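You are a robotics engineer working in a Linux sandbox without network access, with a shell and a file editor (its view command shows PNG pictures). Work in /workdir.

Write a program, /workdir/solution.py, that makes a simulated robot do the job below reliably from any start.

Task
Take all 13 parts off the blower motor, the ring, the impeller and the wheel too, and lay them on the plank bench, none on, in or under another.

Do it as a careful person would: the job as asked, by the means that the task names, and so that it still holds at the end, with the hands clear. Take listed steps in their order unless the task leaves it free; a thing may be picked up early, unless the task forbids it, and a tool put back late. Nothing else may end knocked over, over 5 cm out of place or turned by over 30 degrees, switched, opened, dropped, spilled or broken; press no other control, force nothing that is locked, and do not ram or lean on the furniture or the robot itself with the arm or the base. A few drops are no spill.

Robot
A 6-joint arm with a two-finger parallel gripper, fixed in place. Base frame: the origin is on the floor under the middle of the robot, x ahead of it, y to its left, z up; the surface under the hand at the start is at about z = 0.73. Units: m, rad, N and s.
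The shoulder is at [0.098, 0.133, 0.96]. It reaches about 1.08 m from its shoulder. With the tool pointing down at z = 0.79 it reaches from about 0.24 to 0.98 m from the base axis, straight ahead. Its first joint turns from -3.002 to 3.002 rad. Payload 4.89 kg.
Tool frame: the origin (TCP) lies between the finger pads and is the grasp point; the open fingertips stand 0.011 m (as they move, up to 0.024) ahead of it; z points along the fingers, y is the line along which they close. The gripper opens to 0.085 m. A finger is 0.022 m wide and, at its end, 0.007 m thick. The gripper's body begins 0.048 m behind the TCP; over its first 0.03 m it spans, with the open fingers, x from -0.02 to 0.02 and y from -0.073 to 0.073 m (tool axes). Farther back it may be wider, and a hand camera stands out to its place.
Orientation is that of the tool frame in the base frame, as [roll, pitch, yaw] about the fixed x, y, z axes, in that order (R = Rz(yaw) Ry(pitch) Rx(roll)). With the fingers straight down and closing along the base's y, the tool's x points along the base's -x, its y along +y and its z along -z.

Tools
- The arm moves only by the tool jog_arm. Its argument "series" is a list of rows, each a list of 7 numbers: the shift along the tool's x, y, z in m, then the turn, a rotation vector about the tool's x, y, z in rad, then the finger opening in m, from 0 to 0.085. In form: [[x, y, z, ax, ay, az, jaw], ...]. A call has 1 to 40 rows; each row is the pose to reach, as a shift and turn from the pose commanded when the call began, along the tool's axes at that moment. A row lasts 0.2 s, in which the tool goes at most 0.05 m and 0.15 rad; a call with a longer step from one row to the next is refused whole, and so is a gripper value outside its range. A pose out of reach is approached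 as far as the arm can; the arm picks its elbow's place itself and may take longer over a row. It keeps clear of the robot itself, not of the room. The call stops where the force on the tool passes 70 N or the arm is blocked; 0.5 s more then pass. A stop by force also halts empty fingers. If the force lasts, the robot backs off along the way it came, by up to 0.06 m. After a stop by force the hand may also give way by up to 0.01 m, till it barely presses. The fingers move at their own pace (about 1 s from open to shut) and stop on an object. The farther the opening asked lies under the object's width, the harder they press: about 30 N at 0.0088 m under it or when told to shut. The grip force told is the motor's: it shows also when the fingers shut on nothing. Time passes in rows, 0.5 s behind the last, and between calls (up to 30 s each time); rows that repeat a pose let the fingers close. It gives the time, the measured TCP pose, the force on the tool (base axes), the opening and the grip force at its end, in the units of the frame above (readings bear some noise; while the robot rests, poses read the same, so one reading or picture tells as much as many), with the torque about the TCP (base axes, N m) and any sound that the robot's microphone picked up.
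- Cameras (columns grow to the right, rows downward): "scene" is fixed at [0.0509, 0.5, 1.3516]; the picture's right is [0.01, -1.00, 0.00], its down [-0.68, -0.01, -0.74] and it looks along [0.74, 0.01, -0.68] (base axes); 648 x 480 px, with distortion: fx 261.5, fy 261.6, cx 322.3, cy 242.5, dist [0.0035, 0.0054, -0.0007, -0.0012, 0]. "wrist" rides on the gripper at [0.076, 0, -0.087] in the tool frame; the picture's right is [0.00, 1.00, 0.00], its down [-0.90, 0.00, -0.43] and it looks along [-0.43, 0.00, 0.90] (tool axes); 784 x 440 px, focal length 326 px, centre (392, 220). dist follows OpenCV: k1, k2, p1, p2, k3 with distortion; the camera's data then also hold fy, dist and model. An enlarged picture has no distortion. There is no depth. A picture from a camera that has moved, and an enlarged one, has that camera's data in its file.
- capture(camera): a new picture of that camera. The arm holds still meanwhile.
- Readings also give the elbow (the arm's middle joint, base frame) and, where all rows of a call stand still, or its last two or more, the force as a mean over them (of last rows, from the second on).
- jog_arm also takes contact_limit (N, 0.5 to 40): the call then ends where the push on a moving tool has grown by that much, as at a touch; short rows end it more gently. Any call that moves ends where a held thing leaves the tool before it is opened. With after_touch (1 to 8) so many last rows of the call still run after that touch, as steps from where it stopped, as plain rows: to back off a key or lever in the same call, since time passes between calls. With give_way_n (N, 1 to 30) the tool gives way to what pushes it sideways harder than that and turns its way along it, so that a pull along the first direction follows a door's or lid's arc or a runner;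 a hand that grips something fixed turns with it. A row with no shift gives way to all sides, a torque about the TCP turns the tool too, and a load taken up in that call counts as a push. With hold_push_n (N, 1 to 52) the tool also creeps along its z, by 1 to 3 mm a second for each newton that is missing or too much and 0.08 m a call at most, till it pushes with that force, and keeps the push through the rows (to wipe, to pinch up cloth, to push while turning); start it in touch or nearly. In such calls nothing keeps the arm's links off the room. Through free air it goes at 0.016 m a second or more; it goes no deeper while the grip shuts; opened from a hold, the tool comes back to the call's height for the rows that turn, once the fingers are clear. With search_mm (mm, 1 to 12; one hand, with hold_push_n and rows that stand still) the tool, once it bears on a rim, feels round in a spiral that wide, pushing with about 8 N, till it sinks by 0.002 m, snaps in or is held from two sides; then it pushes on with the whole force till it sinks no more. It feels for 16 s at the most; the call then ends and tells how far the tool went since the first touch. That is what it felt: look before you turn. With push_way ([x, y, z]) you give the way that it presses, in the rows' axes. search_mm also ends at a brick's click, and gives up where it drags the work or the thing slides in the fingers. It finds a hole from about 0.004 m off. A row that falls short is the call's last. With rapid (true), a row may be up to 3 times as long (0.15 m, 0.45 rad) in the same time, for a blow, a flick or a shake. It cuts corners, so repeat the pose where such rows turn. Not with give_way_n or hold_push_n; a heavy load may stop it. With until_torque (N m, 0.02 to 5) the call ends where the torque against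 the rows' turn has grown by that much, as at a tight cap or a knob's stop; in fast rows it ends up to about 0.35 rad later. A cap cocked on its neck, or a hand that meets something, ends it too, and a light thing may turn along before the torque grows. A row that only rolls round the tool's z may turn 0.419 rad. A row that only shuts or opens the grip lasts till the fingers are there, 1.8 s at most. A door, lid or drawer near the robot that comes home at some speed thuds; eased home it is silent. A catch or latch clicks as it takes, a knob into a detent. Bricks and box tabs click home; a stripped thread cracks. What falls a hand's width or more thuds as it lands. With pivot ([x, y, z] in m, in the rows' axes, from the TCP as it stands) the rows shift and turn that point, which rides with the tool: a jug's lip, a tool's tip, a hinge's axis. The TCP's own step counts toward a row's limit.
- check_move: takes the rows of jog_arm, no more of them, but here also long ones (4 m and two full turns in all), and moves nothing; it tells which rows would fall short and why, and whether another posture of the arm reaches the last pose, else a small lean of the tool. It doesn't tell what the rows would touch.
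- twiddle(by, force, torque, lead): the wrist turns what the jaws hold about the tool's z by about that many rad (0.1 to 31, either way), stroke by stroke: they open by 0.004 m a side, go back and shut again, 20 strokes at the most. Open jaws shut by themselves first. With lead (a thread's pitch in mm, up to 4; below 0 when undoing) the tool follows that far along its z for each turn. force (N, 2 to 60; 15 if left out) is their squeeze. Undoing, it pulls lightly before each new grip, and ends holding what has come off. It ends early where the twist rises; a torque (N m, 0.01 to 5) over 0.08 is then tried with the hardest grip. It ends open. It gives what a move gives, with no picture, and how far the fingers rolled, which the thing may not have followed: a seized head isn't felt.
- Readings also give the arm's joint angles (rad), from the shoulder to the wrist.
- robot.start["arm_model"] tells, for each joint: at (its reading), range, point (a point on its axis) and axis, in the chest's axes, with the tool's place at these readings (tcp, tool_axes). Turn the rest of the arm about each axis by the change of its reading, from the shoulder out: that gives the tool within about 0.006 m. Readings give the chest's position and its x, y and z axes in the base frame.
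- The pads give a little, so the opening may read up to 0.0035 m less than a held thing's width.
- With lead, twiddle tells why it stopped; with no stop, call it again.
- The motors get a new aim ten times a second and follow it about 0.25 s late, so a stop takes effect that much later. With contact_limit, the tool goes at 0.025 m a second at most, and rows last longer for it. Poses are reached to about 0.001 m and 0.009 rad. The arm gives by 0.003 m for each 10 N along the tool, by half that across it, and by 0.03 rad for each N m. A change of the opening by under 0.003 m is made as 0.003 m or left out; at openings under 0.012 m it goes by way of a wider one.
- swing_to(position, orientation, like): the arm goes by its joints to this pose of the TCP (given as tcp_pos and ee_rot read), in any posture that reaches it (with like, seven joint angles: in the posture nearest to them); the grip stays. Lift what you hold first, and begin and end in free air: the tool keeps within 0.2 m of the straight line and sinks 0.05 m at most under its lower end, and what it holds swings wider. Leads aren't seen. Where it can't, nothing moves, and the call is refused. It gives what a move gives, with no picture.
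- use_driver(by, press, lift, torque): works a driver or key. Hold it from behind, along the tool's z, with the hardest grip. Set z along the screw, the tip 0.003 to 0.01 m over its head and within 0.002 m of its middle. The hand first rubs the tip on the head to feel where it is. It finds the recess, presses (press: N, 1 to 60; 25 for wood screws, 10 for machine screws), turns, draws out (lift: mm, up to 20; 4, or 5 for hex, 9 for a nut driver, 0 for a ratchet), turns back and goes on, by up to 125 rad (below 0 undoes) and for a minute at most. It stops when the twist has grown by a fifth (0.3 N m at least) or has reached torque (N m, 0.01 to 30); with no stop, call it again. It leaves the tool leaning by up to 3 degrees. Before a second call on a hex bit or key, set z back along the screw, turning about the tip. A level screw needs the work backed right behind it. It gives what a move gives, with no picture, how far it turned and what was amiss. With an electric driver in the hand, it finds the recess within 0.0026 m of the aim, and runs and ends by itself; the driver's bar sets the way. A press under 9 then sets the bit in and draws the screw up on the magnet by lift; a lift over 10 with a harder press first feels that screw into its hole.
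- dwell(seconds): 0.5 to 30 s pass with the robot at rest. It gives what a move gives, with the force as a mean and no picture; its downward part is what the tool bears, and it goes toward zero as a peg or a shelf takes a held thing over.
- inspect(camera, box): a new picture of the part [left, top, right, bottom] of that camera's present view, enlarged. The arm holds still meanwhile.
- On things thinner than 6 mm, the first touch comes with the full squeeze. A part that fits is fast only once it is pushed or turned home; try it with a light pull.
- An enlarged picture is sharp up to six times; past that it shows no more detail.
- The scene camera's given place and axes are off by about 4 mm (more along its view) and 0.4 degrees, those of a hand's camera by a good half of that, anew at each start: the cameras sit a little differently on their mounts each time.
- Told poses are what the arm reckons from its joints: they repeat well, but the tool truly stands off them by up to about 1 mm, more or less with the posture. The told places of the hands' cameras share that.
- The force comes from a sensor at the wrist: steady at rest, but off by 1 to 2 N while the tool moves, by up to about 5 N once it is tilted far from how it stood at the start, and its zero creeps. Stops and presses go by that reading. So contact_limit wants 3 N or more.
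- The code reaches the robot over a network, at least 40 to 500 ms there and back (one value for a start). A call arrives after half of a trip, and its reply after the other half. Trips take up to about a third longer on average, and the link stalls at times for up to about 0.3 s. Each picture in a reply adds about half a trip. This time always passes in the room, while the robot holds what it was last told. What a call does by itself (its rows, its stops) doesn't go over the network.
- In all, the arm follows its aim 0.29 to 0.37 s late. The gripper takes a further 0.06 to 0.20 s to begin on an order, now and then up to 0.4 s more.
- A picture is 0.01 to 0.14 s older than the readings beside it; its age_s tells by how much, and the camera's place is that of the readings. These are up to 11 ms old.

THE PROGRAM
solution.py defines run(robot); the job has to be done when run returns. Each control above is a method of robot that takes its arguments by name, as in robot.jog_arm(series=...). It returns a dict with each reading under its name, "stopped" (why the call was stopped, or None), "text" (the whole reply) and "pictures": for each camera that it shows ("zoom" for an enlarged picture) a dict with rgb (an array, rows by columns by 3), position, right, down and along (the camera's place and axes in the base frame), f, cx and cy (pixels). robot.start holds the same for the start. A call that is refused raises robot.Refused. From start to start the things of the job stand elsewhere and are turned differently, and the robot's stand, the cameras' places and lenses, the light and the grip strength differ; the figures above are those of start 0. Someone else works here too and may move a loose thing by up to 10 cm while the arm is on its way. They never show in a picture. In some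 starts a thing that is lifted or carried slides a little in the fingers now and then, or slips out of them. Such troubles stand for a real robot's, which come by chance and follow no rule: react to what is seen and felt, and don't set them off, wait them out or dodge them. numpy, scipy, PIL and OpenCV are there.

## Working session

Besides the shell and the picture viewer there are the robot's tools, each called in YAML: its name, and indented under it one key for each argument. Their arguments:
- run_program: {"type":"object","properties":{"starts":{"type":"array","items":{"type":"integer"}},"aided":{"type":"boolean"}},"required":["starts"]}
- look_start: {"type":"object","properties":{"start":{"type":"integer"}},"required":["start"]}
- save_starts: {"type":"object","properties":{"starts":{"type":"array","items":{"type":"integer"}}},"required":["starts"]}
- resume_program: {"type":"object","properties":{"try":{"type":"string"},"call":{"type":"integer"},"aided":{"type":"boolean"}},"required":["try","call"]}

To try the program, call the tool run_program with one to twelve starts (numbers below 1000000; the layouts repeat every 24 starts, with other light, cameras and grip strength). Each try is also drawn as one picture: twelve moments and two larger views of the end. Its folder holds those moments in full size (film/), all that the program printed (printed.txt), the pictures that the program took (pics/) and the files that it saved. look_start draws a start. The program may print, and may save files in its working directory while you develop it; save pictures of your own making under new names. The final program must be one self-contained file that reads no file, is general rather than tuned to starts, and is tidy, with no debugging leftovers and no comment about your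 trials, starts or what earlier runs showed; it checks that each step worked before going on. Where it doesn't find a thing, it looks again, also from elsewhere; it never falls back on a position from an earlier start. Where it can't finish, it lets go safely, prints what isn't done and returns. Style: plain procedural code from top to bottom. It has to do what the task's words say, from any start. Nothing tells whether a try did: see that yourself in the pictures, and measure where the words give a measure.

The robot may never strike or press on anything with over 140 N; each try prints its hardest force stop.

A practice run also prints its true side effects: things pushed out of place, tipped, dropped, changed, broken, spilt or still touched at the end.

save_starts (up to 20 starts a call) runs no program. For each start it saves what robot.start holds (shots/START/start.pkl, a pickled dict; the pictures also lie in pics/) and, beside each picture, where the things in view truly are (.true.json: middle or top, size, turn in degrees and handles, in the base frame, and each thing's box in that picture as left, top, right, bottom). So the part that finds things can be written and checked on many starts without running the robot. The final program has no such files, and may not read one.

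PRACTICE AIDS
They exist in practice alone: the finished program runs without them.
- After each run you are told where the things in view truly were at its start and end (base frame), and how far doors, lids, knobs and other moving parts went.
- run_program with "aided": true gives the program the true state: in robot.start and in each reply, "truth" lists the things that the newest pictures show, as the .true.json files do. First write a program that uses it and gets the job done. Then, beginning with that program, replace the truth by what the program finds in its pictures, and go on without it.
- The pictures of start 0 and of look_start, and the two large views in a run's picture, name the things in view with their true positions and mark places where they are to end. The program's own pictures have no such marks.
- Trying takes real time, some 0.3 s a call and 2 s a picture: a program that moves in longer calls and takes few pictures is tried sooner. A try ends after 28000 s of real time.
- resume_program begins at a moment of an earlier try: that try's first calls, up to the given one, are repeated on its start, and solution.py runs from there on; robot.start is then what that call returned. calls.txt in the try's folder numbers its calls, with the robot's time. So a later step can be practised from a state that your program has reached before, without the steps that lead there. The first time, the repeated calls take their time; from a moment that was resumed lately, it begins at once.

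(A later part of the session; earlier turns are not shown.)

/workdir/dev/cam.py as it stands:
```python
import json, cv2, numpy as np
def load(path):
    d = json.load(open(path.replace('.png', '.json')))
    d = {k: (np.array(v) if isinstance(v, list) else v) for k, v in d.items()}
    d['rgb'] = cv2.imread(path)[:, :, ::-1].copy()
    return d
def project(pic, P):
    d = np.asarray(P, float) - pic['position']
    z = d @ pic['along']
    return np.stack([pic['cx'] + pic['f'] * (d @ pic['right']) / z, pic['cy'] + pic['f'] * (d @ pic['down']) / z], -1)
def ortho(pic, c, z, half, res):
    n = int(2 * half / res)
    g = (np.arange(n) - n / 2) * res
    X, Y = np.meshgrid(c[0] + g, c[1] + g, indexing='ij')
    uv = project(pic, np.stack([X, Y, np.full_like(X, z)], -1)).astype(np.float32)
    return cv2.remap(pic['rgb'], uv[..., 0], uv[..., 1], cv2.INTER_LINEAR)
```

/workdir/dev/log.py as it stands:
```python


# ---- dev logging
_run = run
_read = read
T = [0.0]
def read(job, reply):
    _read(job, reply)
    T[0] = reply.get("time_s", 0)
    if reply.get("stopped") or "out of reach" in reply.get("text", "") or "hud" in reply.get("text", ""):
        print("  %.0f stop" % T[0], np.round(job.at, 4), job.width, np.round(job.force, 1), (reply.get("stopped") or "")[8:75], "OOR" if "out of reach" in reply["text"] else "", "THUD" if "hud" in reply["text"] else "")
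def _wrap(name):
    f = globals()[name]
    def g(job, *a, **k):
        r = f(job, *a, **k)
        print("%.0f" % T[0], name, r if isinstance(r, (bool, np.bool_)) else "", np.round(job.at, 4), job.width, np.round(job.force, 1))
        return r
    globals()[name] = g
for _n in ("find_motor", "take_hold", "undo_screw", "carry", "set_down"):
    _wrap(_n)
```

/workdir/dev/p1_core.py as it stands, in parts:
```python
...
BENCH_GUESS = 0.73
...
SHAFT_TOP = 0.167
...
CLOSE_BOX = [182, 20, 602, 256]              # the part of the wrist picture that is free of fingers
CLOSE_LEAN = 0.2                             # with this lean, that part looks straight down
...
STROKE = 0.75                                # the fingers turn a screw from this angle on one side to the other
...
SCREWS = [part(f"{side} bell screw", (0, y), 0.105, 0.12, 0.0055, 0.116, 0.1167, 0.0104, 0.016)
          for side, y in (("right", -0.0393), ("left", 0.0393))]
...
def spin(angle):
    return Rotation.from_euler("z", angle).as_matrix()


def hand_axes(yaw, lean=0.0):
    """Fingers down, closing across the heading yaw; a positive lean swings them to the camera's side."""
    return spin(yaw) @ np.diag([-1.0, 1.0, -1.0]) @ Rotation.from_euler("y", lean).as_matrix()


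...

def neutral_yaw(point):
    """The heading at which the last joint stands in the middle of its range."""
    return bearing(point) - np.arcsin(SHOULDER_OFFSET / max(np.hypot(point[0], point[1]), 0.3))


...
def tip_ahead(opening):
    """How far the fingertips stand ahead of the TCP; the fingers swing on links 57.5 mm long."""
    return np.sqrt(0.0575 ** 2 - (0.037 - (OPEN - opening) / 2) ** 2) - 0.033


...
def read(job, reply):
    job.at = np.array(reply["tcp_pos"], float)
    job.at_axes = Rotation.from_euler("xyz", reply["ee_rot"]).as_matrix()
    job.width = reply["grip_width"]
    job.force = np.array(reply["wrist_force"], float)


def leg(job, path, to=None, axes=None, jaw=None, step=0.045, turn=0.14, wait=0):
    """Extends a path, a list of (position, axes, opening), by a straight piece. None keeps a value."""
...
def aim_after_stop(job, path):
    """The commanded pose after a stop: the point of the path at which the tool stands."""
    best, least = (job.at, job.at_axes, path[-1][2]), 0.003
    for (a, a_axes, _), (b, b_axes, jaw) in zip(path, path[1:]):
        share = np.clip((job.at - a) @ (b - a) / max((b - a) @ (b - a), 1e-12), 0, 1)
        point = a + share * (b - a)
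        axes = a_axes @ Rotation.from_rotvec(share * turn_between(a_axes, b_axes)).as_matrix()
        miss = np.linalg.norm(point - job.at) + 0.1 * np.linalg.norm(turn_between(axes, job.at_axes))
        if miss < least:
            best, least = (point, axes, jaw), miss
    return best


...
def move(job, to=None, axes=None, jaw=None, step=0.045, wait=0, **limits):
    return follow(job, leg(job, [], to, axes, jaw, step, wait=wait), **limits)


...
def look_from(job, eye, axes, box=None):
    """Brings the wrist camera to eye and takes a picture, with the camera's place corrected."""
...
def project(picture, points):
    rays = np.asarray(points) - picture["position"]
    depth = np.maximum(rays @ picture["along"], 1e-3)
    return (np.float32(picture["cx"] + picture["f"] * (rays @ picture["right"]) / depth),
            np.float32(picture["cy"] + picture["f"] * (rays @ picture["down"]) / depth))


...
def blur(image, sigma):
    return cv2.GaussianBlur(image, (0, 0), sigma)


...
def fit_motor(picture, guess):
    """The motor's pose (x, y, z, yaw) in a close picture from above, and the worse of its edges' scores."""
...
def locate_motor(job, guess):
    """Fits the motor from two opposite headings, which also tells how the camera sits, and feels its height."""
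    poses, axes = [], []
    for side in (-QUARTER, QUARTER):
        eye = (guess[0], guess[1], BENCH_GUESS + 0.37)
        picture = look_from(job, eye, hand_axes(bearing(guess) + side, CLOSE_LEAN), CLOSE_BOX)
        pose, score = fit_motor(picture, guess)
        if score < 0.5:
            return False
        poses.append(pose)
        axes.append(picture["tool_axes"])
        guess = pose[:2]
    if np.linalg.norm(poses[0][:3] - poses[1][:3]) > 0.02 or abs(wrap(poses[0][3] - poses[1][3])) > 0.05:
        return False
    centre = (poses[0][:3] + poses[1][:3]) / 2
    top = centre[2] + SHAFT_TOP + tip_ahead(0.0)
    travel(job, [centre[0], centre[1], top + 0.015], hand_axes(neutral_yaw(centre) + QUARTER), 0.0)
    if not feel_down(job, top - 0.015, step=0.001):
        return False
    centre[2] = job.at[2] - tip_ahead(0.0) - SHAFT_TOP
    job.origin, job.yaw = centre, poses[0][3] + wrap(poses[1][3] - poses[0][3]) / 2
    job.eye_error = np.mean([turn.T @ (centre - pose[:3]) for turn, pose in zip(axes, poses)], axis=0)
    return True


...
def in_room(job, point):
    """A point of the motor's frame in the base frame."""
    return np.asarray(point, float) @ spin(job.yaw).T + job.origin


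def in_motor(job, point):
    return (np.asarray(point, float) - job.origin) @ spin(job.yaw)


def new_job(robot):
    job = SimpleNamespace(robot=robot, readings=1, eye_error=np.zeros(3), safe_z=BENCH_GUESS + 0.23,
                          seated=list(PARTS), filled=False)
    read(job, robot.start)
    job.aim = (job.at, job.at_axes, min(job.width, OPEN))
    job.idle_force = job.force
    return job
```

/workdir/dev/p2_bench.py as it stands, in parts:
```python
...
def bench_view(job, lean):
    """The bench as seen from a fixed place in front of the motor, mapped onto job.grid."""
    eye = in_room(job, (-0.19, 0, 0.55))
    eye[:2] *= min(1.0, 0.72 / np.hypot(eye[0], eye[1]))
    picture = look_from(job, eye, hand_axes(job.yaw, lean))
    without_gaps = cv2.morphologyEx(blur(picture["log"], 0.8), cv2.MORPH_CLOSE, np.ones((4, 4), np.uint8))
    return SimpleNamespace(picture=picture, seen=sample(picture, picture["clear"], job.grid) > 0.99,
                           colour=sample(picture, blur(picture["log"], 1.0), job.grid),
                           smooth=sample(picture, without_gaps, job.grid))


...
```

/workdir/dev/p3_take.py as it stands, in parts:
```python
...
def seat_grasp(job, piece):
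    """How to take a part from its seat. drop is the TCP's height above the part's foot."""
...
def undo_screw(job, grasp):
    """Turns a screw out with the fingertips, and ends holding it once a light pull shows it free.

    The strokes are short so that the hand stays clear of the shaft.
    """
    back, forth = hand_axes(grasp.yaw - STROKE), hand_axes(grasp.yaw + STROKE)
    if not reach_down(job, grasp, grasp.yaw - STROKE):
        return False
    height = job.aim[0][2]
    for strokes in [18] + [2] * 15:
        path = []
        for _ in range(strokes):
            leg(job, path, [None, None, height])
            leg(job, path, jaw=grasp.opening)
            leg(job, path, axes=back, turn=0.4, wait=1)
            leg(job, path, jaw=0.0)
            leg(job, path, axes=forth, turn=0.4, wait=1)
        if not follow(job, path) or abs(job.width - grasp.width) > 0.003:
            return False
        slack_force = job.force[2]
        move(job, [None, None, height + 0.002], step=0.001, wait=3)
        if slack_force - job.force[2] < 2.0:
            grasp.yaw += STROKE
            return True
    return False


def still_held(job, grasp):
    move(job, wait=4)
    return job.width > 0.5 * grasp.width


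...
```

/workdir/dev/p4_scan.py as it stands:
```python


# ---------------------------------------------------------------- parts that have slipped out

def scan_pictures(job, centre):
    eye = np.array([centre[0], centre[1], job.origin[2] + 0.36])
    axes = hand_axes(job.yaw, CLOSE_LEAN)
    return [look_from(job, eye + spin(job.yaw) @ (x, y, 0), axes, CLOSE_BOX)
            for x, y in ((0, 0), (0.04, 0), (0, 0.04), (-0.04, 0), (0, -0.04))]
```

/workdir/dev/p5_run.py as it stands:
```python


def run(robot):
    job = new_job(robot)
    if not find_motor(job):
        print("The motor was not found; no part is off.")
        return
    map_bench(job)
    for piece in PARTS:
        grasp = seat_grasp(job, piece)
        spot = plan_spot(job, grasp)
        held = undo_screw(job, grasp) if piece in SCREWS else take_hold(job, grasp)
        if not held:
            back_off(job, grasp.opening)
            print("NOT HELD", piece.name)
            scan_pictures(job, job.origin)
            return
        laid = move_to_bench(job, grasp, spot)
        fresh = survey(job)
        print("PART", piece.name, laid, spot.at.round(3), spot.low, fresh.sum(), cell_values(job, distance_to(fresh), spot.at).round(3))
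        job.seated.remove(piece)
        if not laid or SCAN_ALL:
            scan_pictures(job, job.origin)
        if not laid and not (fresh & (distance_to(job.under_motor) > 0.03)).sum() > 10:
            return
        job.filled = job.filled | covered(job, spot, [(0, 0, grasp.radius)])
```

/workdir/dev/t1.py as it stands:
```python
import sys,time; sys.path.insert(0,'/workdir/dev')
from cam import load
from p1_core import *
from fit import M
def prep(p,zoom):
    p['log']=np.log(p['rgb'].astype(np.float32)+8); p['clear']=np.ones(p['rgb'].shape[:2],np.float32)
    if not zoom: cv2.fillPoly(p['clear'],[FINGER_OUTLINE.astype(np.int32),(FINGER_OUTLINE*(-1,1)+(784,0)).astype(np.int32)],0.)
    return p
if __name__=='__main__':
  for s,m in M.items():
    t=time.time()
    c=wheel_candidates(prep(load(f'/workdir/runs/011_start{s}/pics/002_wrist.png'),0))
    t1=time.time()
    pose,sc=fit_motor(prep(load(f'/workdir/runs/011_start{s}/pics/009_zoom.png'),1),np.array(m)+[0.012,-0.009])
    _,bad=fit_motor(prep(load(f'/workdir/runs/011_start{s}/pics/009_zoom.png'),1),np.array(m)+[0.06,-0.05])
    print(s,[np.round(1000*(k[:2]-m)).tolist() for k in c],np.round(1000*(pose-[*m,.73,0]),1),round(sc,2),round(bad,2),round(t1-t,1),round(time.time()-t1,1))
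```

```bash
cd /workdir; sed -n '44,66p' runs/013_start14/calls.txt; cat > dev/x.py <<'EOF'

def run(robot):
    job = new_job(robot) if 'tcp_pos' in robot.start else None
    if job is None:
        robot.start.update(robot.dwell(seconds=0.5)); job = new_job(robot)
    job.origin, job.yaw = np.array([0.7289, 0.5507, 0.7292]), 0.002
    g = seat_grasp(job, SCREWS[0])
    global follow
    f = follow
    def v(job, path, **k):
        r = f(job, path, **k)
        print(len(path), 'want', path[-1][0].round(4), 'aim', job.aim[0].round(4), 'at', job.at, job.force, job.width, job.idle_force)
        return r
    follow = v
    undo_screw(job, g)
    z = job.aim[0][2]
    for k in range(2):
        move(job, [None, None, z + 0.006], step=0.002, contact_limit=5)
        move(job, wait=3)
    import os; print(os.getcwd(), os.path.exists('/workdir/dev/x.py'))
EOF
cat dev/p1_core.py dev/p2_bench.py dev/p3_take.py dev/p4_scan.py dev/x.py > solution.py
```

```text
44 101.7 s jog_arm
45 102.1 s inspect
46 103.6 s jog_arm
47 104.0 s inspect
48 105.5 s jog_arm
49 105.9 s inspect
50 107.4 s jog_arm
51 107.8 s inspect
52 111.7 s jog_arm
53 113.4 s jog_arm
54 125.7 s jog_arm
55 138.2 s jog_arm
56 150.3 s jog_arm
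57 162.0 s jog_arm
58 174.7 s jog_arm
59 184.8 s jog_arm
60 187.1 s jog_arm
61 188.7 s jog_arm
62 190.8 s jog_arm
63 192.4 s jog_arm
64 195.5 s jog_arm
65 200.2 s jog_arm
66 200.6 s capture
```

resume_program:
  try: "runs/013_start14"
  call: 51

```text
start 14: the program ran to its end; ended at 204 s after 15 calls; force stops 0; side effects: bm screw1 is still touched; picture: runs/014_start14/film.png
truly, at the start (base frame, m): plank bench top [0.7, 0.06, 0.73], turned -90.0 degrees; burnt wire ring middle [0.73, 0.55, 0.777], turned -90.0 degrees; round stator middle [0.73, 0.55, 0.805], turned -90.0 degrees; aluminium end bell middle [0.73, 0.55, 0.841], turned -90.0 degrees; black impeller middle [0.73, 0.55, 0.872], turned -90.0 degrees; rusty belt wheel middle [0.73, 0.55, 0.887], turned -90.0 degrees; old white capacitor middle [0.696, 0.612, 0.787], turned -90.0 degrees; beige connector block middle [0.694, 0.488, 0.776], turned -90.0 degrees
truly, at the end (base frame, m): plank bench top [0.7, 0.06, 0.73], turned -90.0 degrees; burnt wire ring middle [0.73, 0.55, 0.777], turned -90.0 degrees; round stator middle [0.73, 0.55, 0.805], turned -90.0 degrees; cage rotor middle [0.73, 0.55, 0.837], turned -90.0 degrees; aluminium end bell middle [0.73, 0.55, 0.841], turned -90.0 degrees; bell screw middle [0.73, 0.589, 0.842], turned -90.0 degrees; bell screw middle [0.73, 0.511, 0.847], turned -171.0 degrees; black impeller middle [0.39, 0.751, 0.737], turned -99.0 degrees; rusty belt wheel middle [0.395, 0.355, 0.738], turned -93.0 degrees; old white capacitor middle [0.696, 0.612, 0.787], turned -90.0 degrees; beige connector block middle [0.694, 0.488, 0.776], turned -90.0 degrees; cross screwdriver middle [0.724, 0.339, 0.745], turned 111.0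 degrees
11 want [0.729  0.5114 0.8817] aim [0.7292 0.5109 0.8821] at [0.7294 0.5104 0.8825] [-0.6 -0.7  0.5] 0.0156 [-1.7 -0.3  0.8]
3 want [0.7292 0.5109 0.8704] aim [0.7292 0.5107 0.8704] at [0.7292 0.5104 0.8703] [-0.1 -0.5  0.9] 0.0156 [-0.6 -0.7  0.5]
231 want [0.7292 0.5107 0.8704] aim [0.7292 0.5107 0.8704] at [0.73   0.5104 0.8707] [ 3.  -0.3  0.5] 0.0108 [-0.6 -0.7  0.5]
6 want [0.7292 0.5107 0.8724] aim [0.7292 0.5107 0.8724] at [0.73   0.5104 0.8707] [ 3.  -0.1 -3.1] 0.0108 [-0.6 -0.7  0.5]
26 want [0.7292 0.5107 0.8704] aim [0.7292 0.5107 0.8704] at [0.73   0.5102 0.8709] [ 2.3 -0.8  0.6] 0.0108 [-0.6 -0.7  0.5]
6 want [0.7292 0.5107 0.8724] aim [0.7292 0.5107 0.8724] at [0.73   0.5103 0.8709] [ 2.1 -0.8 -1.1] 0.0108 [-0.6 -0.7  0.5]
4 want [0.7292 0.5107 0.8784] aim [0.7292 0.5107 0.8724] at [0.73   0.5103 0.8709] [ 1.7 -1.   0.7] 0.0108 [-0.6 -0.7  0.5]
4 want [0.7292 0.5107 0.8724] aim [0.7292 0.5107 0.8724] at [0.73   0.5103 0.8709] [ 1.9 -1.   0.6] 0.0108 [-0.6 -0.7  0.5]
4 want [0.7292 0.5107 0.8784] aim [0.7292 0.5107 0.8724] at [0.73   0.5103 0.8709] [ 2.1 -1.   0.7] 0.0108 [-0.6 -0.7  0.5]
4 want [0.7292 0.5107 0.8724] aim [0.7292 0.5107 0.8724] at [0.73   0.5103 0.8709] [ 1.8 -1.2  0.8] 0.0108 [-0.6 -0.7  0.5]
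/workdir/runs/014_start14 True
```

```bash
cd /workdir; python - <<'EOF'
s=open('dev/p1_core.py').read()
old=s[s.index("    best, least = (job.at, job.at_axes, path[-1][2]), 0.003"):s.index("        point = a + share * (b - a)")]
new='''    best, least, earliest = (job.at, job.at_axes, path[-1][2]), 0.003, -5
    for (a, a_axes, _), (b, b_axes, jaw) in zip(path, path[1:]):
        share, earliest = np.clip((job.at - a) @ (b - a) / max((b - a) @ (b - a), 1e-12), earliest, 1), 0
'''
s=s.replace(old,new)
s=s.replace('''        eye = (guess[0], guess[1], BENCH_GUESS + 0.37)
''','''        eye = within((guess[0], guess[1], BENCH_GUESS + 0.35), 0.885)
''')
s=s.replace('''def neutral_yaw(point):''','''def within(point, radius):
    """The point, drawn in toward the base axis if it lies farther out than radius."""
    share = min(1.0, radius / np.hypot(point[0], point[1]))
    return np.asarray(point, float) * (share, share, 1)


def neutral_yaw(point):''')
open('dev/p1_core.py','w').write(s)
s=open('dev/p2_bench.py').read()
s=s.replace('''    eye = in_room(job, (-0.19, 0, 0.55))
    eye[:2] *= min(1.0, 0.72 / np.hypot(eye[0], eye[1]))
    picture = look_from(job, eye, hand_axes(job.yaw, lean))
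''','''    picture = look_from(job, within(in_room(job, (-0.19, 0, 0.55)), 0.72), hand_axes(job.yaw, lean))
''')
open('dev/p2_bench.py','w').write(s)
s=open('dev/p3_take.py').read()
old=s[s.index("    for strokes in [18]"):s.index("def still_held")]
new='''    for strokes in [2, 20] + [2] * 12:
        path = leg(job, [], [job.at[0], job.at[1], height])
        for _ in range(strokes):
            leg(job, path, jaw=grasp.opening)
            leg(job, path, axes=back, turn=0.4, wait=1)
            leg(job, path, jaw=0.0)
            leg(job, path, axes=forth, turn=0.4, wait=1)
        if not follow(job, path) or abs(job.width - grasp.width) > 0.003:
            return False
        if move(job, [None, None, height + 0.006], step=0.001, wait=1, contact_limit=5) and job.at[2] > height + 0.004:
            grasp.yaw += STROKE
            return True
    return False


'''
s=s.replace(old,new)
open('dev/p3_take.py','w').write(s)
EOF
cat > dev/p4_scan.py <<'EOF'


# ---------------------------------------------------------------- parts that have slipped out

def scan_pictures(job, centre):
    eye = within((centre[0], centre[1], job.origin[2] + 0.35), 0.9)
    yaw = neutral_yaw(eye) - 2.2
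    return [look_from(job, eye + spin(yaw) @ (x, y, 0), hand_axes(yaw, CLOSE_LEAN), CLOSE_BOX)
            for x, y in ((0, 0), (0.04, 0), (0, 0.04), (-0.04, 0), (0, -0.04))]
EOF
cat dev/p1_core.py dev/p2_bench.py dev/p3_take.py dev/p4_scan.py dev/p5_run.py dev/log.py > solution.py; echo "SCAN_ALL = True" >> solution.py; python -c "import solution"
```

```text
(no output)
```

run_program:
  starts: [14]

```text
start 14: the program ran to its end; ended at 710 s after 245 calls; force stops 0; side effects: none; picture: runs/015_start14/film.png
truly, at the start (base frame, m): plank bench top [0.7, 0.06, 0.73], turned -90.0 degrees; burnt wire ring middle [0.73, 0.55, 0.777], turned -90.0 degrees; round stator middle [0.73, 0.55, 0.805], turned -90.0 degrees; aluminium end bell middle [0.73, 0.55, 0.841], turned -90.0 degrees; black impeller middle [0.73, 0.55, 0.872], turned -90.0 degrees; rusty belt wheel middle [0.73, 0.55, 0.887], turned -90.0 degrees; old white capacitor middle [0.696, 0.612, 0.787], turned -90.0 degrees; beige connector block middle [0.694, 0.488, 0.776], turned -90.0 degrees
truly, at the end (base frame, m): plank bench top [0.7, 0.06, 0.73], turned -90.0 degrees; bronze sleeve middle [0.73, 0.55, 0.781], turned -90.0 degrees; burnt wire ring middle [0.73, 0.551, 0.777], turned -90.0 degrees; round stator middle [0.41, 0.77, 0.75], turned -90.0 degrees; cage rotor middle [0.542, 0.54, 0.746], turned -50.0 degrees; shaft bearing middle [0.55, 0.739, 0.733], turned -134.0 degrees; aluminium end bell middle [0.401, 0.52, 0.746], turned -90.0 degrees; copper wire ring middle [0.55, 0.349, 0.736], turned -90.0 degrees; bell screw middle [0.459, 0.34, 0.738], turned 100.0 degrees; bell screw middle [0.37, 0.42, 0.738], turned 98.0 degrees; black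 impeller middle [0.38, 0.671, 0.737], turned -97.0 degrees; rusty belt wheel middle [0.389, 0.35, 0.738], turned -90.0 degrees; old white capacitor middle [0.696, 0.612, 0.787], turned -90.0 degrees; beige connector block middle [0.694, 0.488, 0.776], turned -90.0 degrees; cross screwdriver middle [0.724, 0.339, 0.745], turned 111.0 degrees
 force on the tool changed by as much as was asked; t  
384 set_down True [0.4594 0.3403 0.7609] 0.0104 [-0.1  0.1  1.4]
PART left bell screw True [0.46  0.341 0.729] True 109 0.0
418 take_hold True [0.7297 0.5509 0.85  ] 0.062 [ 0.  -0.4  1.1]
428 carry True [0.3998 0.5204 0.7793] 0.062 [-0.3  1.  -0.6]
  432 stop [0.4004 0.5207 0.755 ] 0.062 [-1.   0.4  1.3] in row 16: the force on the tool changed by as much as was asked; t  
434 set_down True [0.4004 0.5207 0.755 ] 0.062 [-1.1  0.4  0.7]
PART end bell True [0.4   0.521 0.729] True 2943 0.0
468 take_hold True [0.7297 0.5509 0.85  ] 0.0524 [-0.4  1.1  1.6]
477 carry True [0.5497 0.3508 0.7797] 0.0524 [-0.2  1.2 -0.2]
  481 stop [0.5493 0.3503 0.755 ] 0.0524 [0.  0.3 1.6] in row 16: the force on the tool changed by as much as was asked; t  
484 set_down True [0.5493 0.3503 0.755 ] 0.0524 [0.  0.2 1.3]
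PART copper wire ring True [0.55  0.351 0.729] True 1834 0.0
516 take_hold True [0.7297 0.5507 0.8567] 0.022 [0.6 0.  1.9]
525 carry True [0.5498 0.7402 0.7745] 0.022 [-0.2 -0.7  0.4]
  529 stop [0.5499 0.7401 0.7541] 0.022 [-0.4  0.9  1.4] in row 13: the force on the tool changed by as much as was asked; t  
531 set_down True [0.5499 0.7401 0.7541] 0.022 [-0.9  0.9  1.1]
PART shaft bearing True [0.55  0.741 0.729] True 339 0.0
562 take_hold True [0.723  0.5507 0.8672] 0.0076 [ 0.4 -1.6  1.3]
  569 stop [0.6101 0.4546 0.8266] 0.0 [0.  0.7 1.1] in row 13: the held thing left the tool; the commanded pose is now   THUD
569 carry False [0.6101 0.4546 0.8266] 0.0 [0.  0.7 1.1]
PART rotor False [0.63  0.261 0.729] True 1385 0.07
604 take_hold True [0.7297 0.551  0.8134] 0.058 [-0.7  0.6  1.8]
610 carry True [0.4093 0.7706 0.824 ] 0.058 [-0.5 -0.2 -3.8]
  619 stop [0.4097 0.7713 0.7583] 0.058 [ 0.3  0.3 -0.3] in row 36: the force on the tool changed by as much as was asked; t  
621 set_down True [0.4097 0.7713 0.7583] 0.058 [ 0.1 -0.3 -1.1]
PART stator True [0.41  0.771 0.729] False 2921 0.0
654 take_hold True [0.7298 0.5509 0.7943] 0.0464 [-0.1 -0.1  1.7]
  657 stop [0.7298 0.5509 0.83  ] 0.032 [ 0.  -0.4  0. ] in row 4: the held thing left the tool; the commanded pose is now t  
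657 carry False [0.7298 0.5509 0.83  ] 0.032 [ 0.  -0.4  0. ]
PART burnt wire ring False [0.49  0.271 0.729] False 192 0.075
  690 stop [0.7302 0.5511 0.8071] 0.0324 [-0.5  0.3  1.8] in row 6: the force on the tool changed by as much as was asked; th  
691 take_hold False [0.7302 0.5509 0.8081] 0.0324 [0.2 0.3 0.8]
NOT HELD bronze sleeve
```

```bash
cd /workdir; cut -c1-150 runs/015_start14/printed.txt | head -40; ls runs/015_start14/pics/*.png | sed 's/.*\///' | tr '\n' ' '; ls runs/015_start14/film
```

```text
  22 stop [0.7294 0.5511 0.9207] 0.0 [-0.8 -0.6  1.5] in row 22: the force on the tool changed by as much as was asked; t  
22 find_motor True [0.7294 0.5511 0.9207] 0.0 [-0.8 -0.6  1.5]
38 take_hold True [0.7287 0.551  0.9034] 0.034 [-0.1 -0.4  1.6]
47 carry True [0.3891 0.3514 0.7793] 0.034 [-0.4 -0.3 -0.1]
  51 stop [0.3891 0.3513 0.7544] 0.034 [-0.4 -0.1  0.8] in row 15: the force on the tool changed by as much as was asked; t  
53 set_down True [0.389  0.3513 0.7544] 0.034 [-0.3  0.   0.6]
PART belt wheel True [0.39  0.351 0.729] True 1410 0.0
86 take_hold True [0.7299 0.5505 0.8814] 0.056 [-0.8 -0.4  1.1]
94 carry True [0.3798 0.6712 0.7711] 0.0555 [ 0.3 -0.3  0. ]
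  98 stop [0.3798 0.6711 0.75  ] 0.0555 [-0.3  0.1  0.4] in row 14: the force on the tool changed by as much as was asked; t  
100 set_down True [0.3797 0.6711 0.7501] 0.0555 [-0.3  0.   0.1]
PART impeller True [0.38  0.671 0.729] True 2120 0.0
  139 stop [0.7296 0.5108 0.8714] 0.0108 [-1.1 -0.4  0.7] in row 6: the force on the tool changed by as much as was asked; th  
  218 stop [0.7298 0.5108 0.8706] 0.0104 [-1.2 -0.5  0.3] in row 5: the force on the tool changed by as much as was asked; th  
229 undo_screw True [0.7298 0.5108 0.877 ] 0.0108 [-0.9 -0.2  0.2]
236 carry True [0.3692 0.4203 0.7908] 0.0108 [ 0.3  0.8 -0.1]
  240 stop [0.3697 0.4206 0.7607] 0.0108 [-1.1 -0.3  1.4] in row 18: the force on the tool changed by as much as was asked; t  
242 set_down True [0.3696 0.4206 0.7607] 0.0108 [-1.3 -0.3  1.5]
PART right bell screw True [0.37  0.421 0.729] True 148 0.0
  281 stop [0.7296 0.5899 0.8709] 0.0108 [ 0.3 -0.6  0.5] in row 6: the force on the tool changed by as much as was asked; th  
  360 stop [0.7296 0.5898 0.8708] 0.0104 [-1.4 -0.6  0.9] in row 5: the force on the tool changed by as much as was asked; th  
371 undo_screw True [0.7295 0.5902 0.877 ] 0.0104 [-0.8  0.7  0.3]
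378 carry True [0.4595 0.3402 0.7915] 0.0104 [-0.3  0.4  0.9]
  382 stop [0.4594 0.3403 0.7609] 0.0104 [0.1 0.3 1.5] in row 18: the force on the tool changed by as much as was asked; t  
384 set_down True [0.4594 0.3403 0.7609] 0.0104 [-0.1  0.1  1.4]
PART left bell screw True [0.46  0.341 0.729] True 109 0.0
418 take_hold True [0.7297 0.5509 0.85  ] 0.062 [ 0.  -0.4  1.1]
428 carry True [0.3998 0.5204 0.7793] 0.062 [-0.3  1.  -0.6]
  432 stop [0.4004 0.5207 0.755 ] 0.062 [-1.   0.4  1.3] in row 16: the force on the tool changed by as much as was asked; t  
434 set_down True [0.4004 0.5207 0.755 ] 0.062 [-1.1  0.4  0.7]
PART end bell True [0.4   0.521 0.729] True 2943 0.0
468 take_hold True [0.7297 0.5509 0.85  ] 0.0524 [-0.4  1.1  1.6]
477 carry True [0.5497 0.3508 0.7797] 0.0524 [-0.2  1.2 -0.2]
  481 stop [0.5493 0.3503 0.755 ] 0.0524 [0.  0.3 1.6] in row 16: the force on the tool changed by as much as was asked; t  
484 set_down True [0.5493 0.3503 0.755 ] 0.0524 [0.  0.2 1.3]
PART copper wire ring True [0.55  0.351 0.729] True 1834 0.0
516 take_hold True [0.7297 0.5507 0.8567] 0.022 [0.6 0.  1.9]
525 carry True [0.5498 0.7402 0.7745] 0.022 [-0.2 -0.7  0.4]
  529 stop [0.5499 0.7401 0.7541] 0.022 [-0.4  0.9  1.4] in row 13: the force on the tool changed by as much as was asked; t  
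531 set_down True [0.5499 0.7401 0.7541] 0.022 [-0.9  0.9  1.1]
000_scene.png 000_wrist.png 002_wrist.png 005_zoom.png 008_zoom.png 013_wrist.png 016_wrist.png 030_wrist.png 032_zoom.png 035_zoom.png 037_zoom.png 040_zoom.png 042_zoom.png 057_wrist.png 059_zoom.png 062_zoom.png 064_zoom.png 066_zoom.png 069_zoom.png 100_wrist.png 103_zoom.png 105_zoom.png 107_zoom.png 109_zoom.png 111_zoom.png 138_wrist.png 140_zoom.png 142_zoom.png 144_zoom.png 146_zoom.png 148_zoom.png 160_wrist.png 162_zoom.png 164_zoom.png 166_zoom.png 168_zoom.png 170_zoom.png 182_wrist.png 184_zoom.png 186_zoom.png 188_zoom.png 190_zoom.png 192_zoom.png 203_wrist.png 205_zoom.png 207_zoom.png 209_zoom.png 212_zoom.png 214_zoom.png 223_wrist.png 226_zoom.png 228_zoom.png 230_zoom.png 232_zoom.png 234_zoom.png 245_wrist.png 247_zoom.png 249_zoom.png 251_zoom.png 253_zoom.png 255_zoom.png 264_wrist.png 266_zoom.png 268_zoom.png 270_zoom.png 272_zoom.png 274_zoom.png 281_zoom.png 283_zoom.png 285_zoom.png 287_zoom.png 289_zoom.png 00_0s.png
01_30s.png
02_60s.png
03_89s.png
04_114s.png
05_152s.png
06_214s.png
07_270s.png
08_368s.png
09_463s.png
10_581s.png
11_710s.png
```

View /workdir/runs/015_start14/film.png

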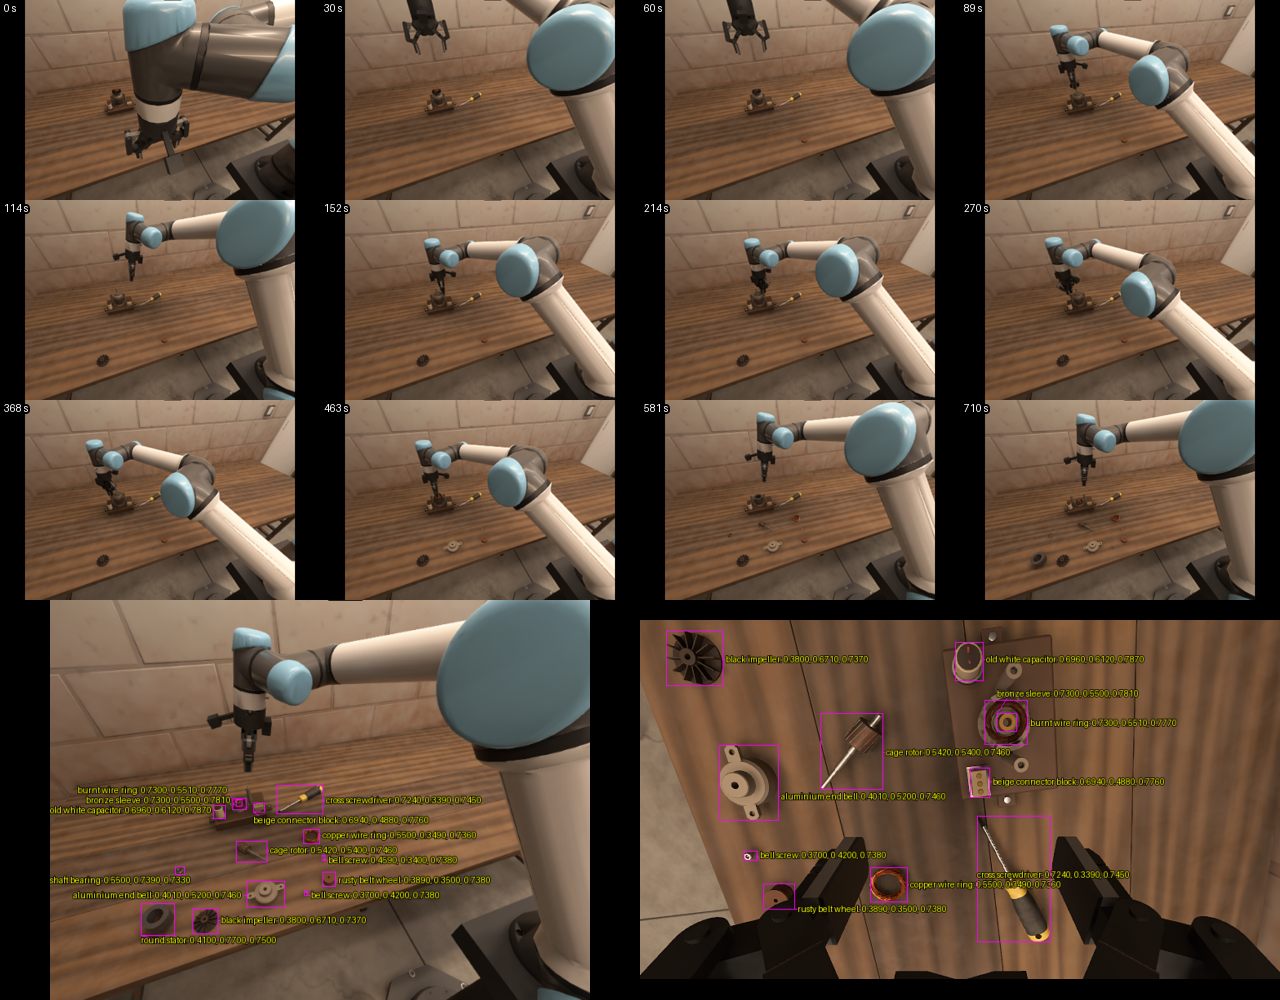

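```bash
cd /workdir; cat > dev/t5.py <<'EOF'
import sys,glob,re,time; sys.path.insert(0,'/workdir/dev')
from t1 import prep, load
exec(open('/workdir/dev/p1_core.py').read()+open('/workdir/dev/p2_bench.py').read())
def sweep(pictures, floor):
    first = pictures[0]
    bands = [blur(p["log"], 0.8) - blur(p["log"], 4.0) for p in pictures]
    rows, columns = np.indices(first["rgb"].shape[:2])
    rays = (first["along"] + (columns[..., None] - first["cx"]) / first["f"] * first["right"]
            + (rows[..., None] - first["cy"]) / first["f"] * first["down"])
    rays = rays / rays[..., 2:]
    corners = rays[[0, 0, -1, -1], [0, -1, 0, -1]]
    pixels = np.float32([columns[[0, 0, -1, -1], [0, -1, 0, -1]], rows[[0, 0, -1, -1], [0, -1, 0, -1]]]).T
    heights = floor + 0.35 - 1 / np.linspace(1 / 0.362, 1 / 0.16, 110)
    costs = []
    for z in heights:
        pair = []
        for picture, band in zip(pictures[1:], bands[1:]):
            there = np.c_[project(picture, first["position"] + corners * (z - first["position"][2]))]
            warped = cv2.warpPerspective(band, cv2.getPerspectiveTransform(pixels, there), rows.shape[::-1],
                                         flags=cv2.INTER_LINEAR | cv2.WARP_INVERSE_MAP)
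            pair.append(blur(cv2.transform(cv2.absdiff(warped, bands[0]), np.ones((1, 3))), 2.0))
        costs.append(np.minimum(pair[0], pair[2]) + np.minimum(pair[1], pair[3]))
    costs = np.array(costs)
    best = np.clip(costs.argmin(0), 1, len(heights) - 2)
    low, middle, high = (costs[best + k, rows, columns] for k in (-1, 0, 1))
    level = best + np.clip((low - high) / np.maximum(2 * (low - 2 * middle + high), 1e-6), -0.5, 0.5)
    z = np.interp(level, np.arange(len(heights)), heights)
    rival = np.where(np.abs(np.arange(len(heights))[:, None, None] - best) > 4, costs, np.inf).min(0)
    smooth = blur(first["log"], 1.0)
    edge = np.sqrt((cv2.Sobel(smooth, -1, 1, 0) ** 2 + cv2.Sobel(smooth, -1, 0, 1) ** 2).sum(-1)) / 8
    return first["position"] + rays * (z - first["position"][2])[..., None], middle / rival, edge
def scans(run):
    fs=sorted(glob.glob(f'/workdir/runs/{run}/pics/*zoom.png'))[2:]
    return [fs[i:i+5] for i in range(0,len(fs),5)]
if __name__=='__main__':
    S=scans('015_start14'); out=[]
    for k in (1,5,8):
        P=[prep(load(f),1) for f in S[k]]
        t=time.time(); X,ratio,edge=sweep(P,0.729); print(time.time()-t, P[0]['position'],P[0]['along'])
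        ok=(ratio<0.7)&(edge>0.02)
        c=cv2.applyColorMap(np.uint8(np.clip((X[...,2]-0.72)/0.18,0,1)*255),cv2.COLORMAP_TURBO); c[~ok]=0
        out.append(np.hstack([P[0]['rgb'][...,::-1],c]))
    cv2.imwrite('/workdir/pics/a.png',np.vstack(out))
EOF
python dev/t5.py
```

```text
3.419081926345825 [0.7179 0.5417 1.0796] [-0.0287 -0.242  -0.9699]
3.4294381141662598 [0.7181 0.5412 1.0806] [-0.0309 -0.2367 -0.9711]
3.5846221446990967 [0.7184 0.5417 1.079 ] [-0.0321 -0.242  -0.9697]
```

View /workdir/pics/a.png

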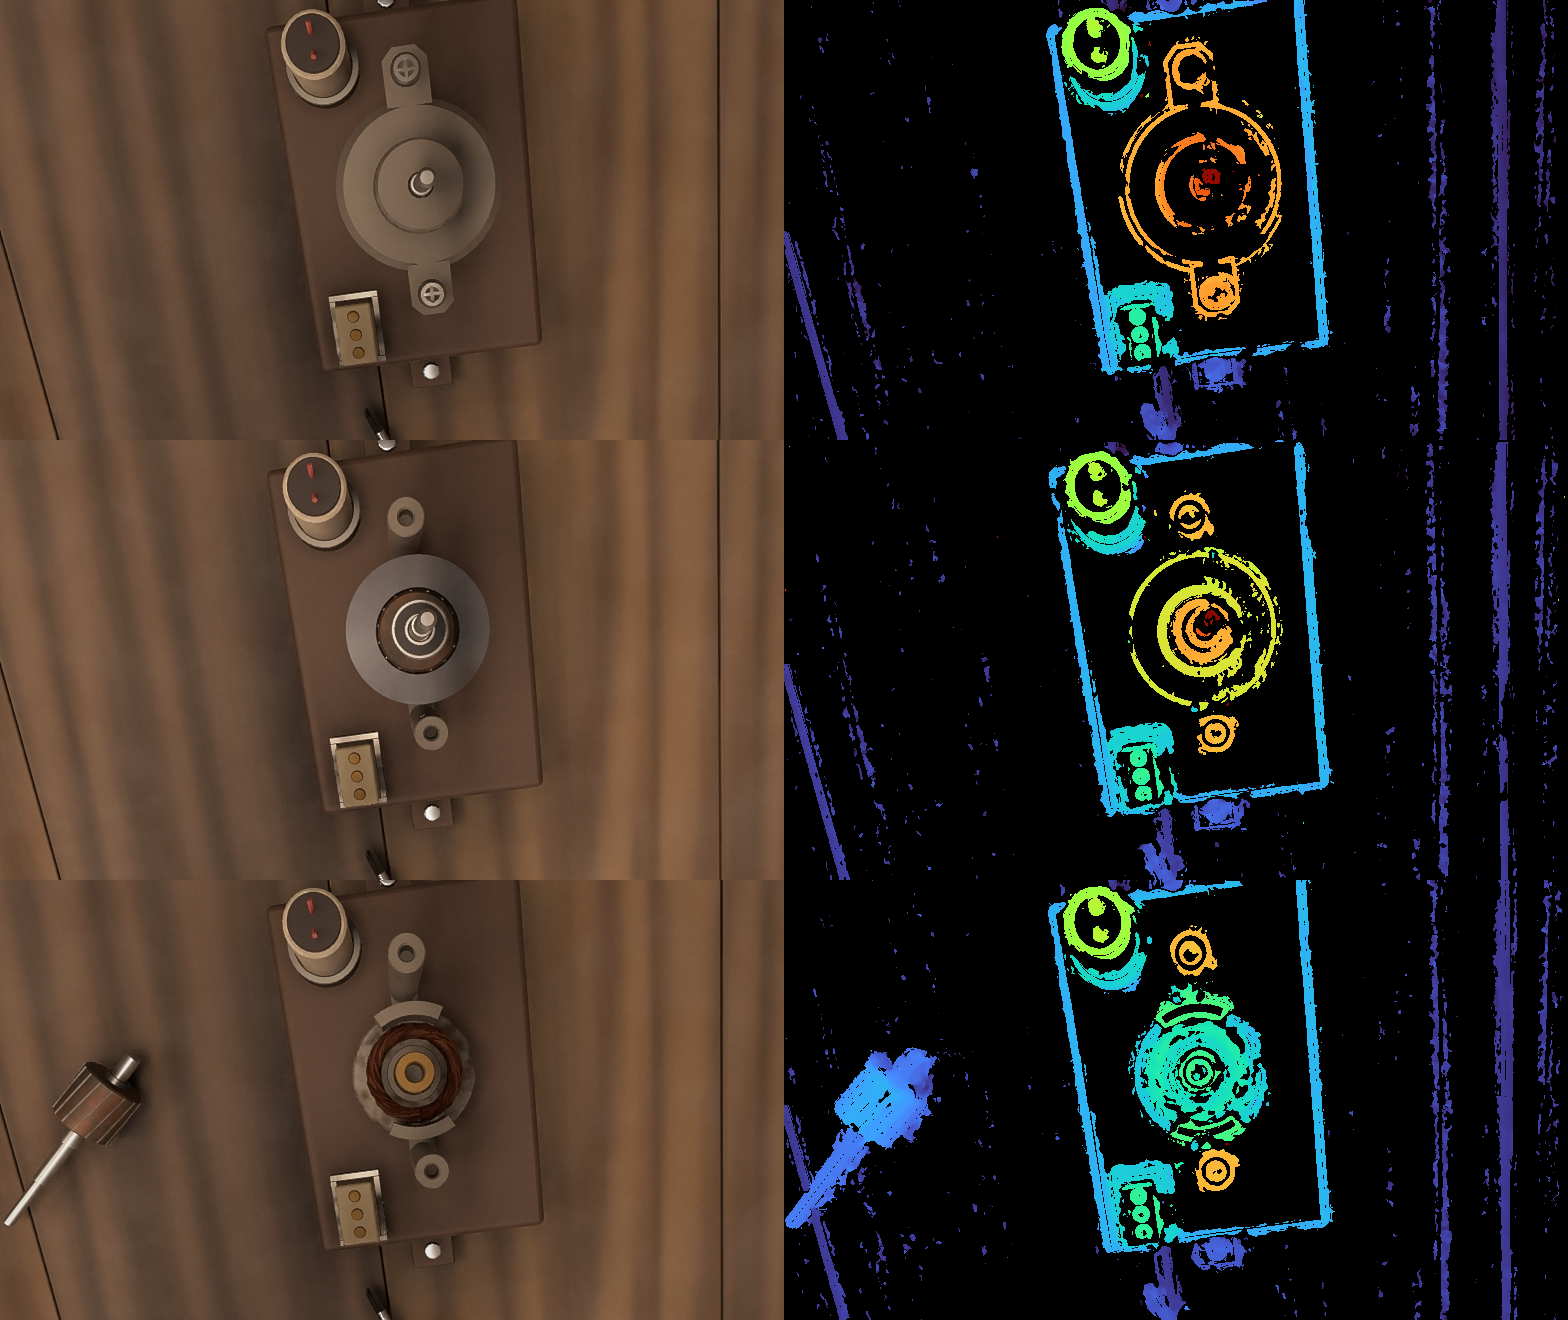

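```bash
cd /workdir; cat > dev/t6.py <<'EOF'
from t5 import *
def setup(run):
    fs=sorted(glob.glob(f'/workdir/runs/{run}/pics/*zoom.png'))[:2]
    txt=open(f'/workdir/runs/{run}/printed.txt').read()
    at=np.array(re.search(r'find_motor True \[(.*?)\]',txt).group(1).split(),float)
    P=[prep(load(f),1) for f in fs]; poses=[fit_motor(p,at[:2])[0] for p in P]
    c=(poses[0][:3]+poses[1][:3])/2; c[2]=at[2]-tip_ahead(0)-SHAFT_TOP
    err=np.mean([taxes(p).T@(c-q[:3]) for p,q in zip(P,poses)],0)
    return SimpleNamespace(origin=c,yaw=(poses[0][3]+poses[1][3])/2,eye_error=err)
def taxes(p):
    C=np.array([[0,1,0],[-0.9026,0,-0.4305],[-0.4305,0,0.9026]]).T
    return np.c_[p['right'],p['down'],p['along']]@C.T
def pics(job,fs,zoom=1):
    P=[prep(load(f),zoom) for f in fs]
    for p in P: p['position']=p['position']+taxes(p)@job.eye_error
    return P
if __name__=='__main__':
    job=setup('015_start14'); print(job)
    S=scans('015_start14'); out=[]; C=[]
    for k in range(9):
        X,ratio,edge=sweep(pics(job,S[k]),job.origin[2])
        X=in_motor(job,X[(ratio<0.6)&(edge>0.03)]); C.append(X)
        im=np.full((400,330,3),255,np.uint8)
        for z in range(0,180,10): cv2.line(im,(0,390-int(z*2.2)),(330,390-int(z*2.2)),(220,220,220)); cv2.putText(im,str(z),(300,390-int(z*2.2)),0,0.35,(0,0,0))
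        for r in range(0,60,10): cv2.line(im,(r*6,0),(r*6,400),(220,220,220))
        r=np.hypot(X[:,0],X[:,1]); side=np.abs(X[:,1])>0.6*r
        for sel,col in((side,(0,0,255)),(~side,(255,0,0))):
            u=np.int32(r[sel]*6000); v=np.int32(390-X[sel,2]*2200); g=(u<300)&(v>0)&(v<400); im[v[g],u[g]]=col
        out.append(im)
    import pickle; pickle.dump(C,open('/tmp/C14.pkl','wb'))
    out.append(out[0]*0)
    cv2.imwrite('/workdir/pics/a.png',np.vstack([np.hstack(out[:5]),np.hstack(out[5:])]))
    X=np.vstack(C)
    for n,c,h in (('cap',(-0.034,0.062),0.022),('conn',(-0.036,-0.062),0.022),('tab',(0,-0.095),0.012),('post',(0,-0.0393),0.011)):
        Y=X[(np.abs(X[:,:2]-c)<h).all(1)]
        for lo,hi in ((-.01,0.015),(0.03,0.038),(0.038,0.05),(0.05,0.085),(0.1,0.125)):
            Z=Y[(Y[:,2]>lo)&(Y[:,2]<hi)]
            if len(Z)>200: print(n,lo,hi,len(Z),np.percentile(Z,[1,50,99],axis=0).T.round(4).tolist())
EOF
cd dev; python t6.py
```

```text
namespace(origin=array([0.72971078, 0.5506863 , 0.72946365]), yaw=np.float64(0.0017112037004589978), eye_error=array([-2.19306575e-03, -6.27880265e-06,  1.39802577e-03]))
cap 0.03 0.038 1787 [[-0.0558, -0.0238, -0.0122], [0.0437, 0.0619, 0.0839], [0.0301, 0.0344, 0.0379]]
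cap 0.038 0.05 8782 [[-0.0502, -0.0306, -0.0159], [0.0443, 0.0496, 0.0739], [0.0382, 0.0422, 0.0471]]
cap 0.05 0.085 17602 [[-0.0473, -0.0336, -0.0209], [0.0492, 0.0625, 0.0749], [0.0737, 0.0774, 0.0846]]
conn 0.03 0.038 7961 [[-0.0579, -0.0535, -0.0153], [-0.0838, -0.063, -0.0406], [0.0301, 0.033, 0.0379]]
conn 0.038 0.05 11374 [[-0.0517, -0.0318, -0.019], [-0.0814, -0.0466, -0.0402], [0.0381, 0.0404, 0.0442]]
conn 0.05 0.085 7429 [[-0.0415, -0.035, -0.0269], [-0.0737, -0.0604, -0.0478], [0.0505, 0.0557, 0.0588]]
tab -0.01 0.015 5989 [[-0.0118, 0.0009, 0.0118], [-0.1066, -0.0971, -0.09], [0.0018, 0.0078, 0.012]]
post 0.1 0.125 7968 [[-0.0089, -0.0001, 0.0089], [-0.048, -0.0397, -0.0287], [0.1059, 0.1126, 0.1191]]
```

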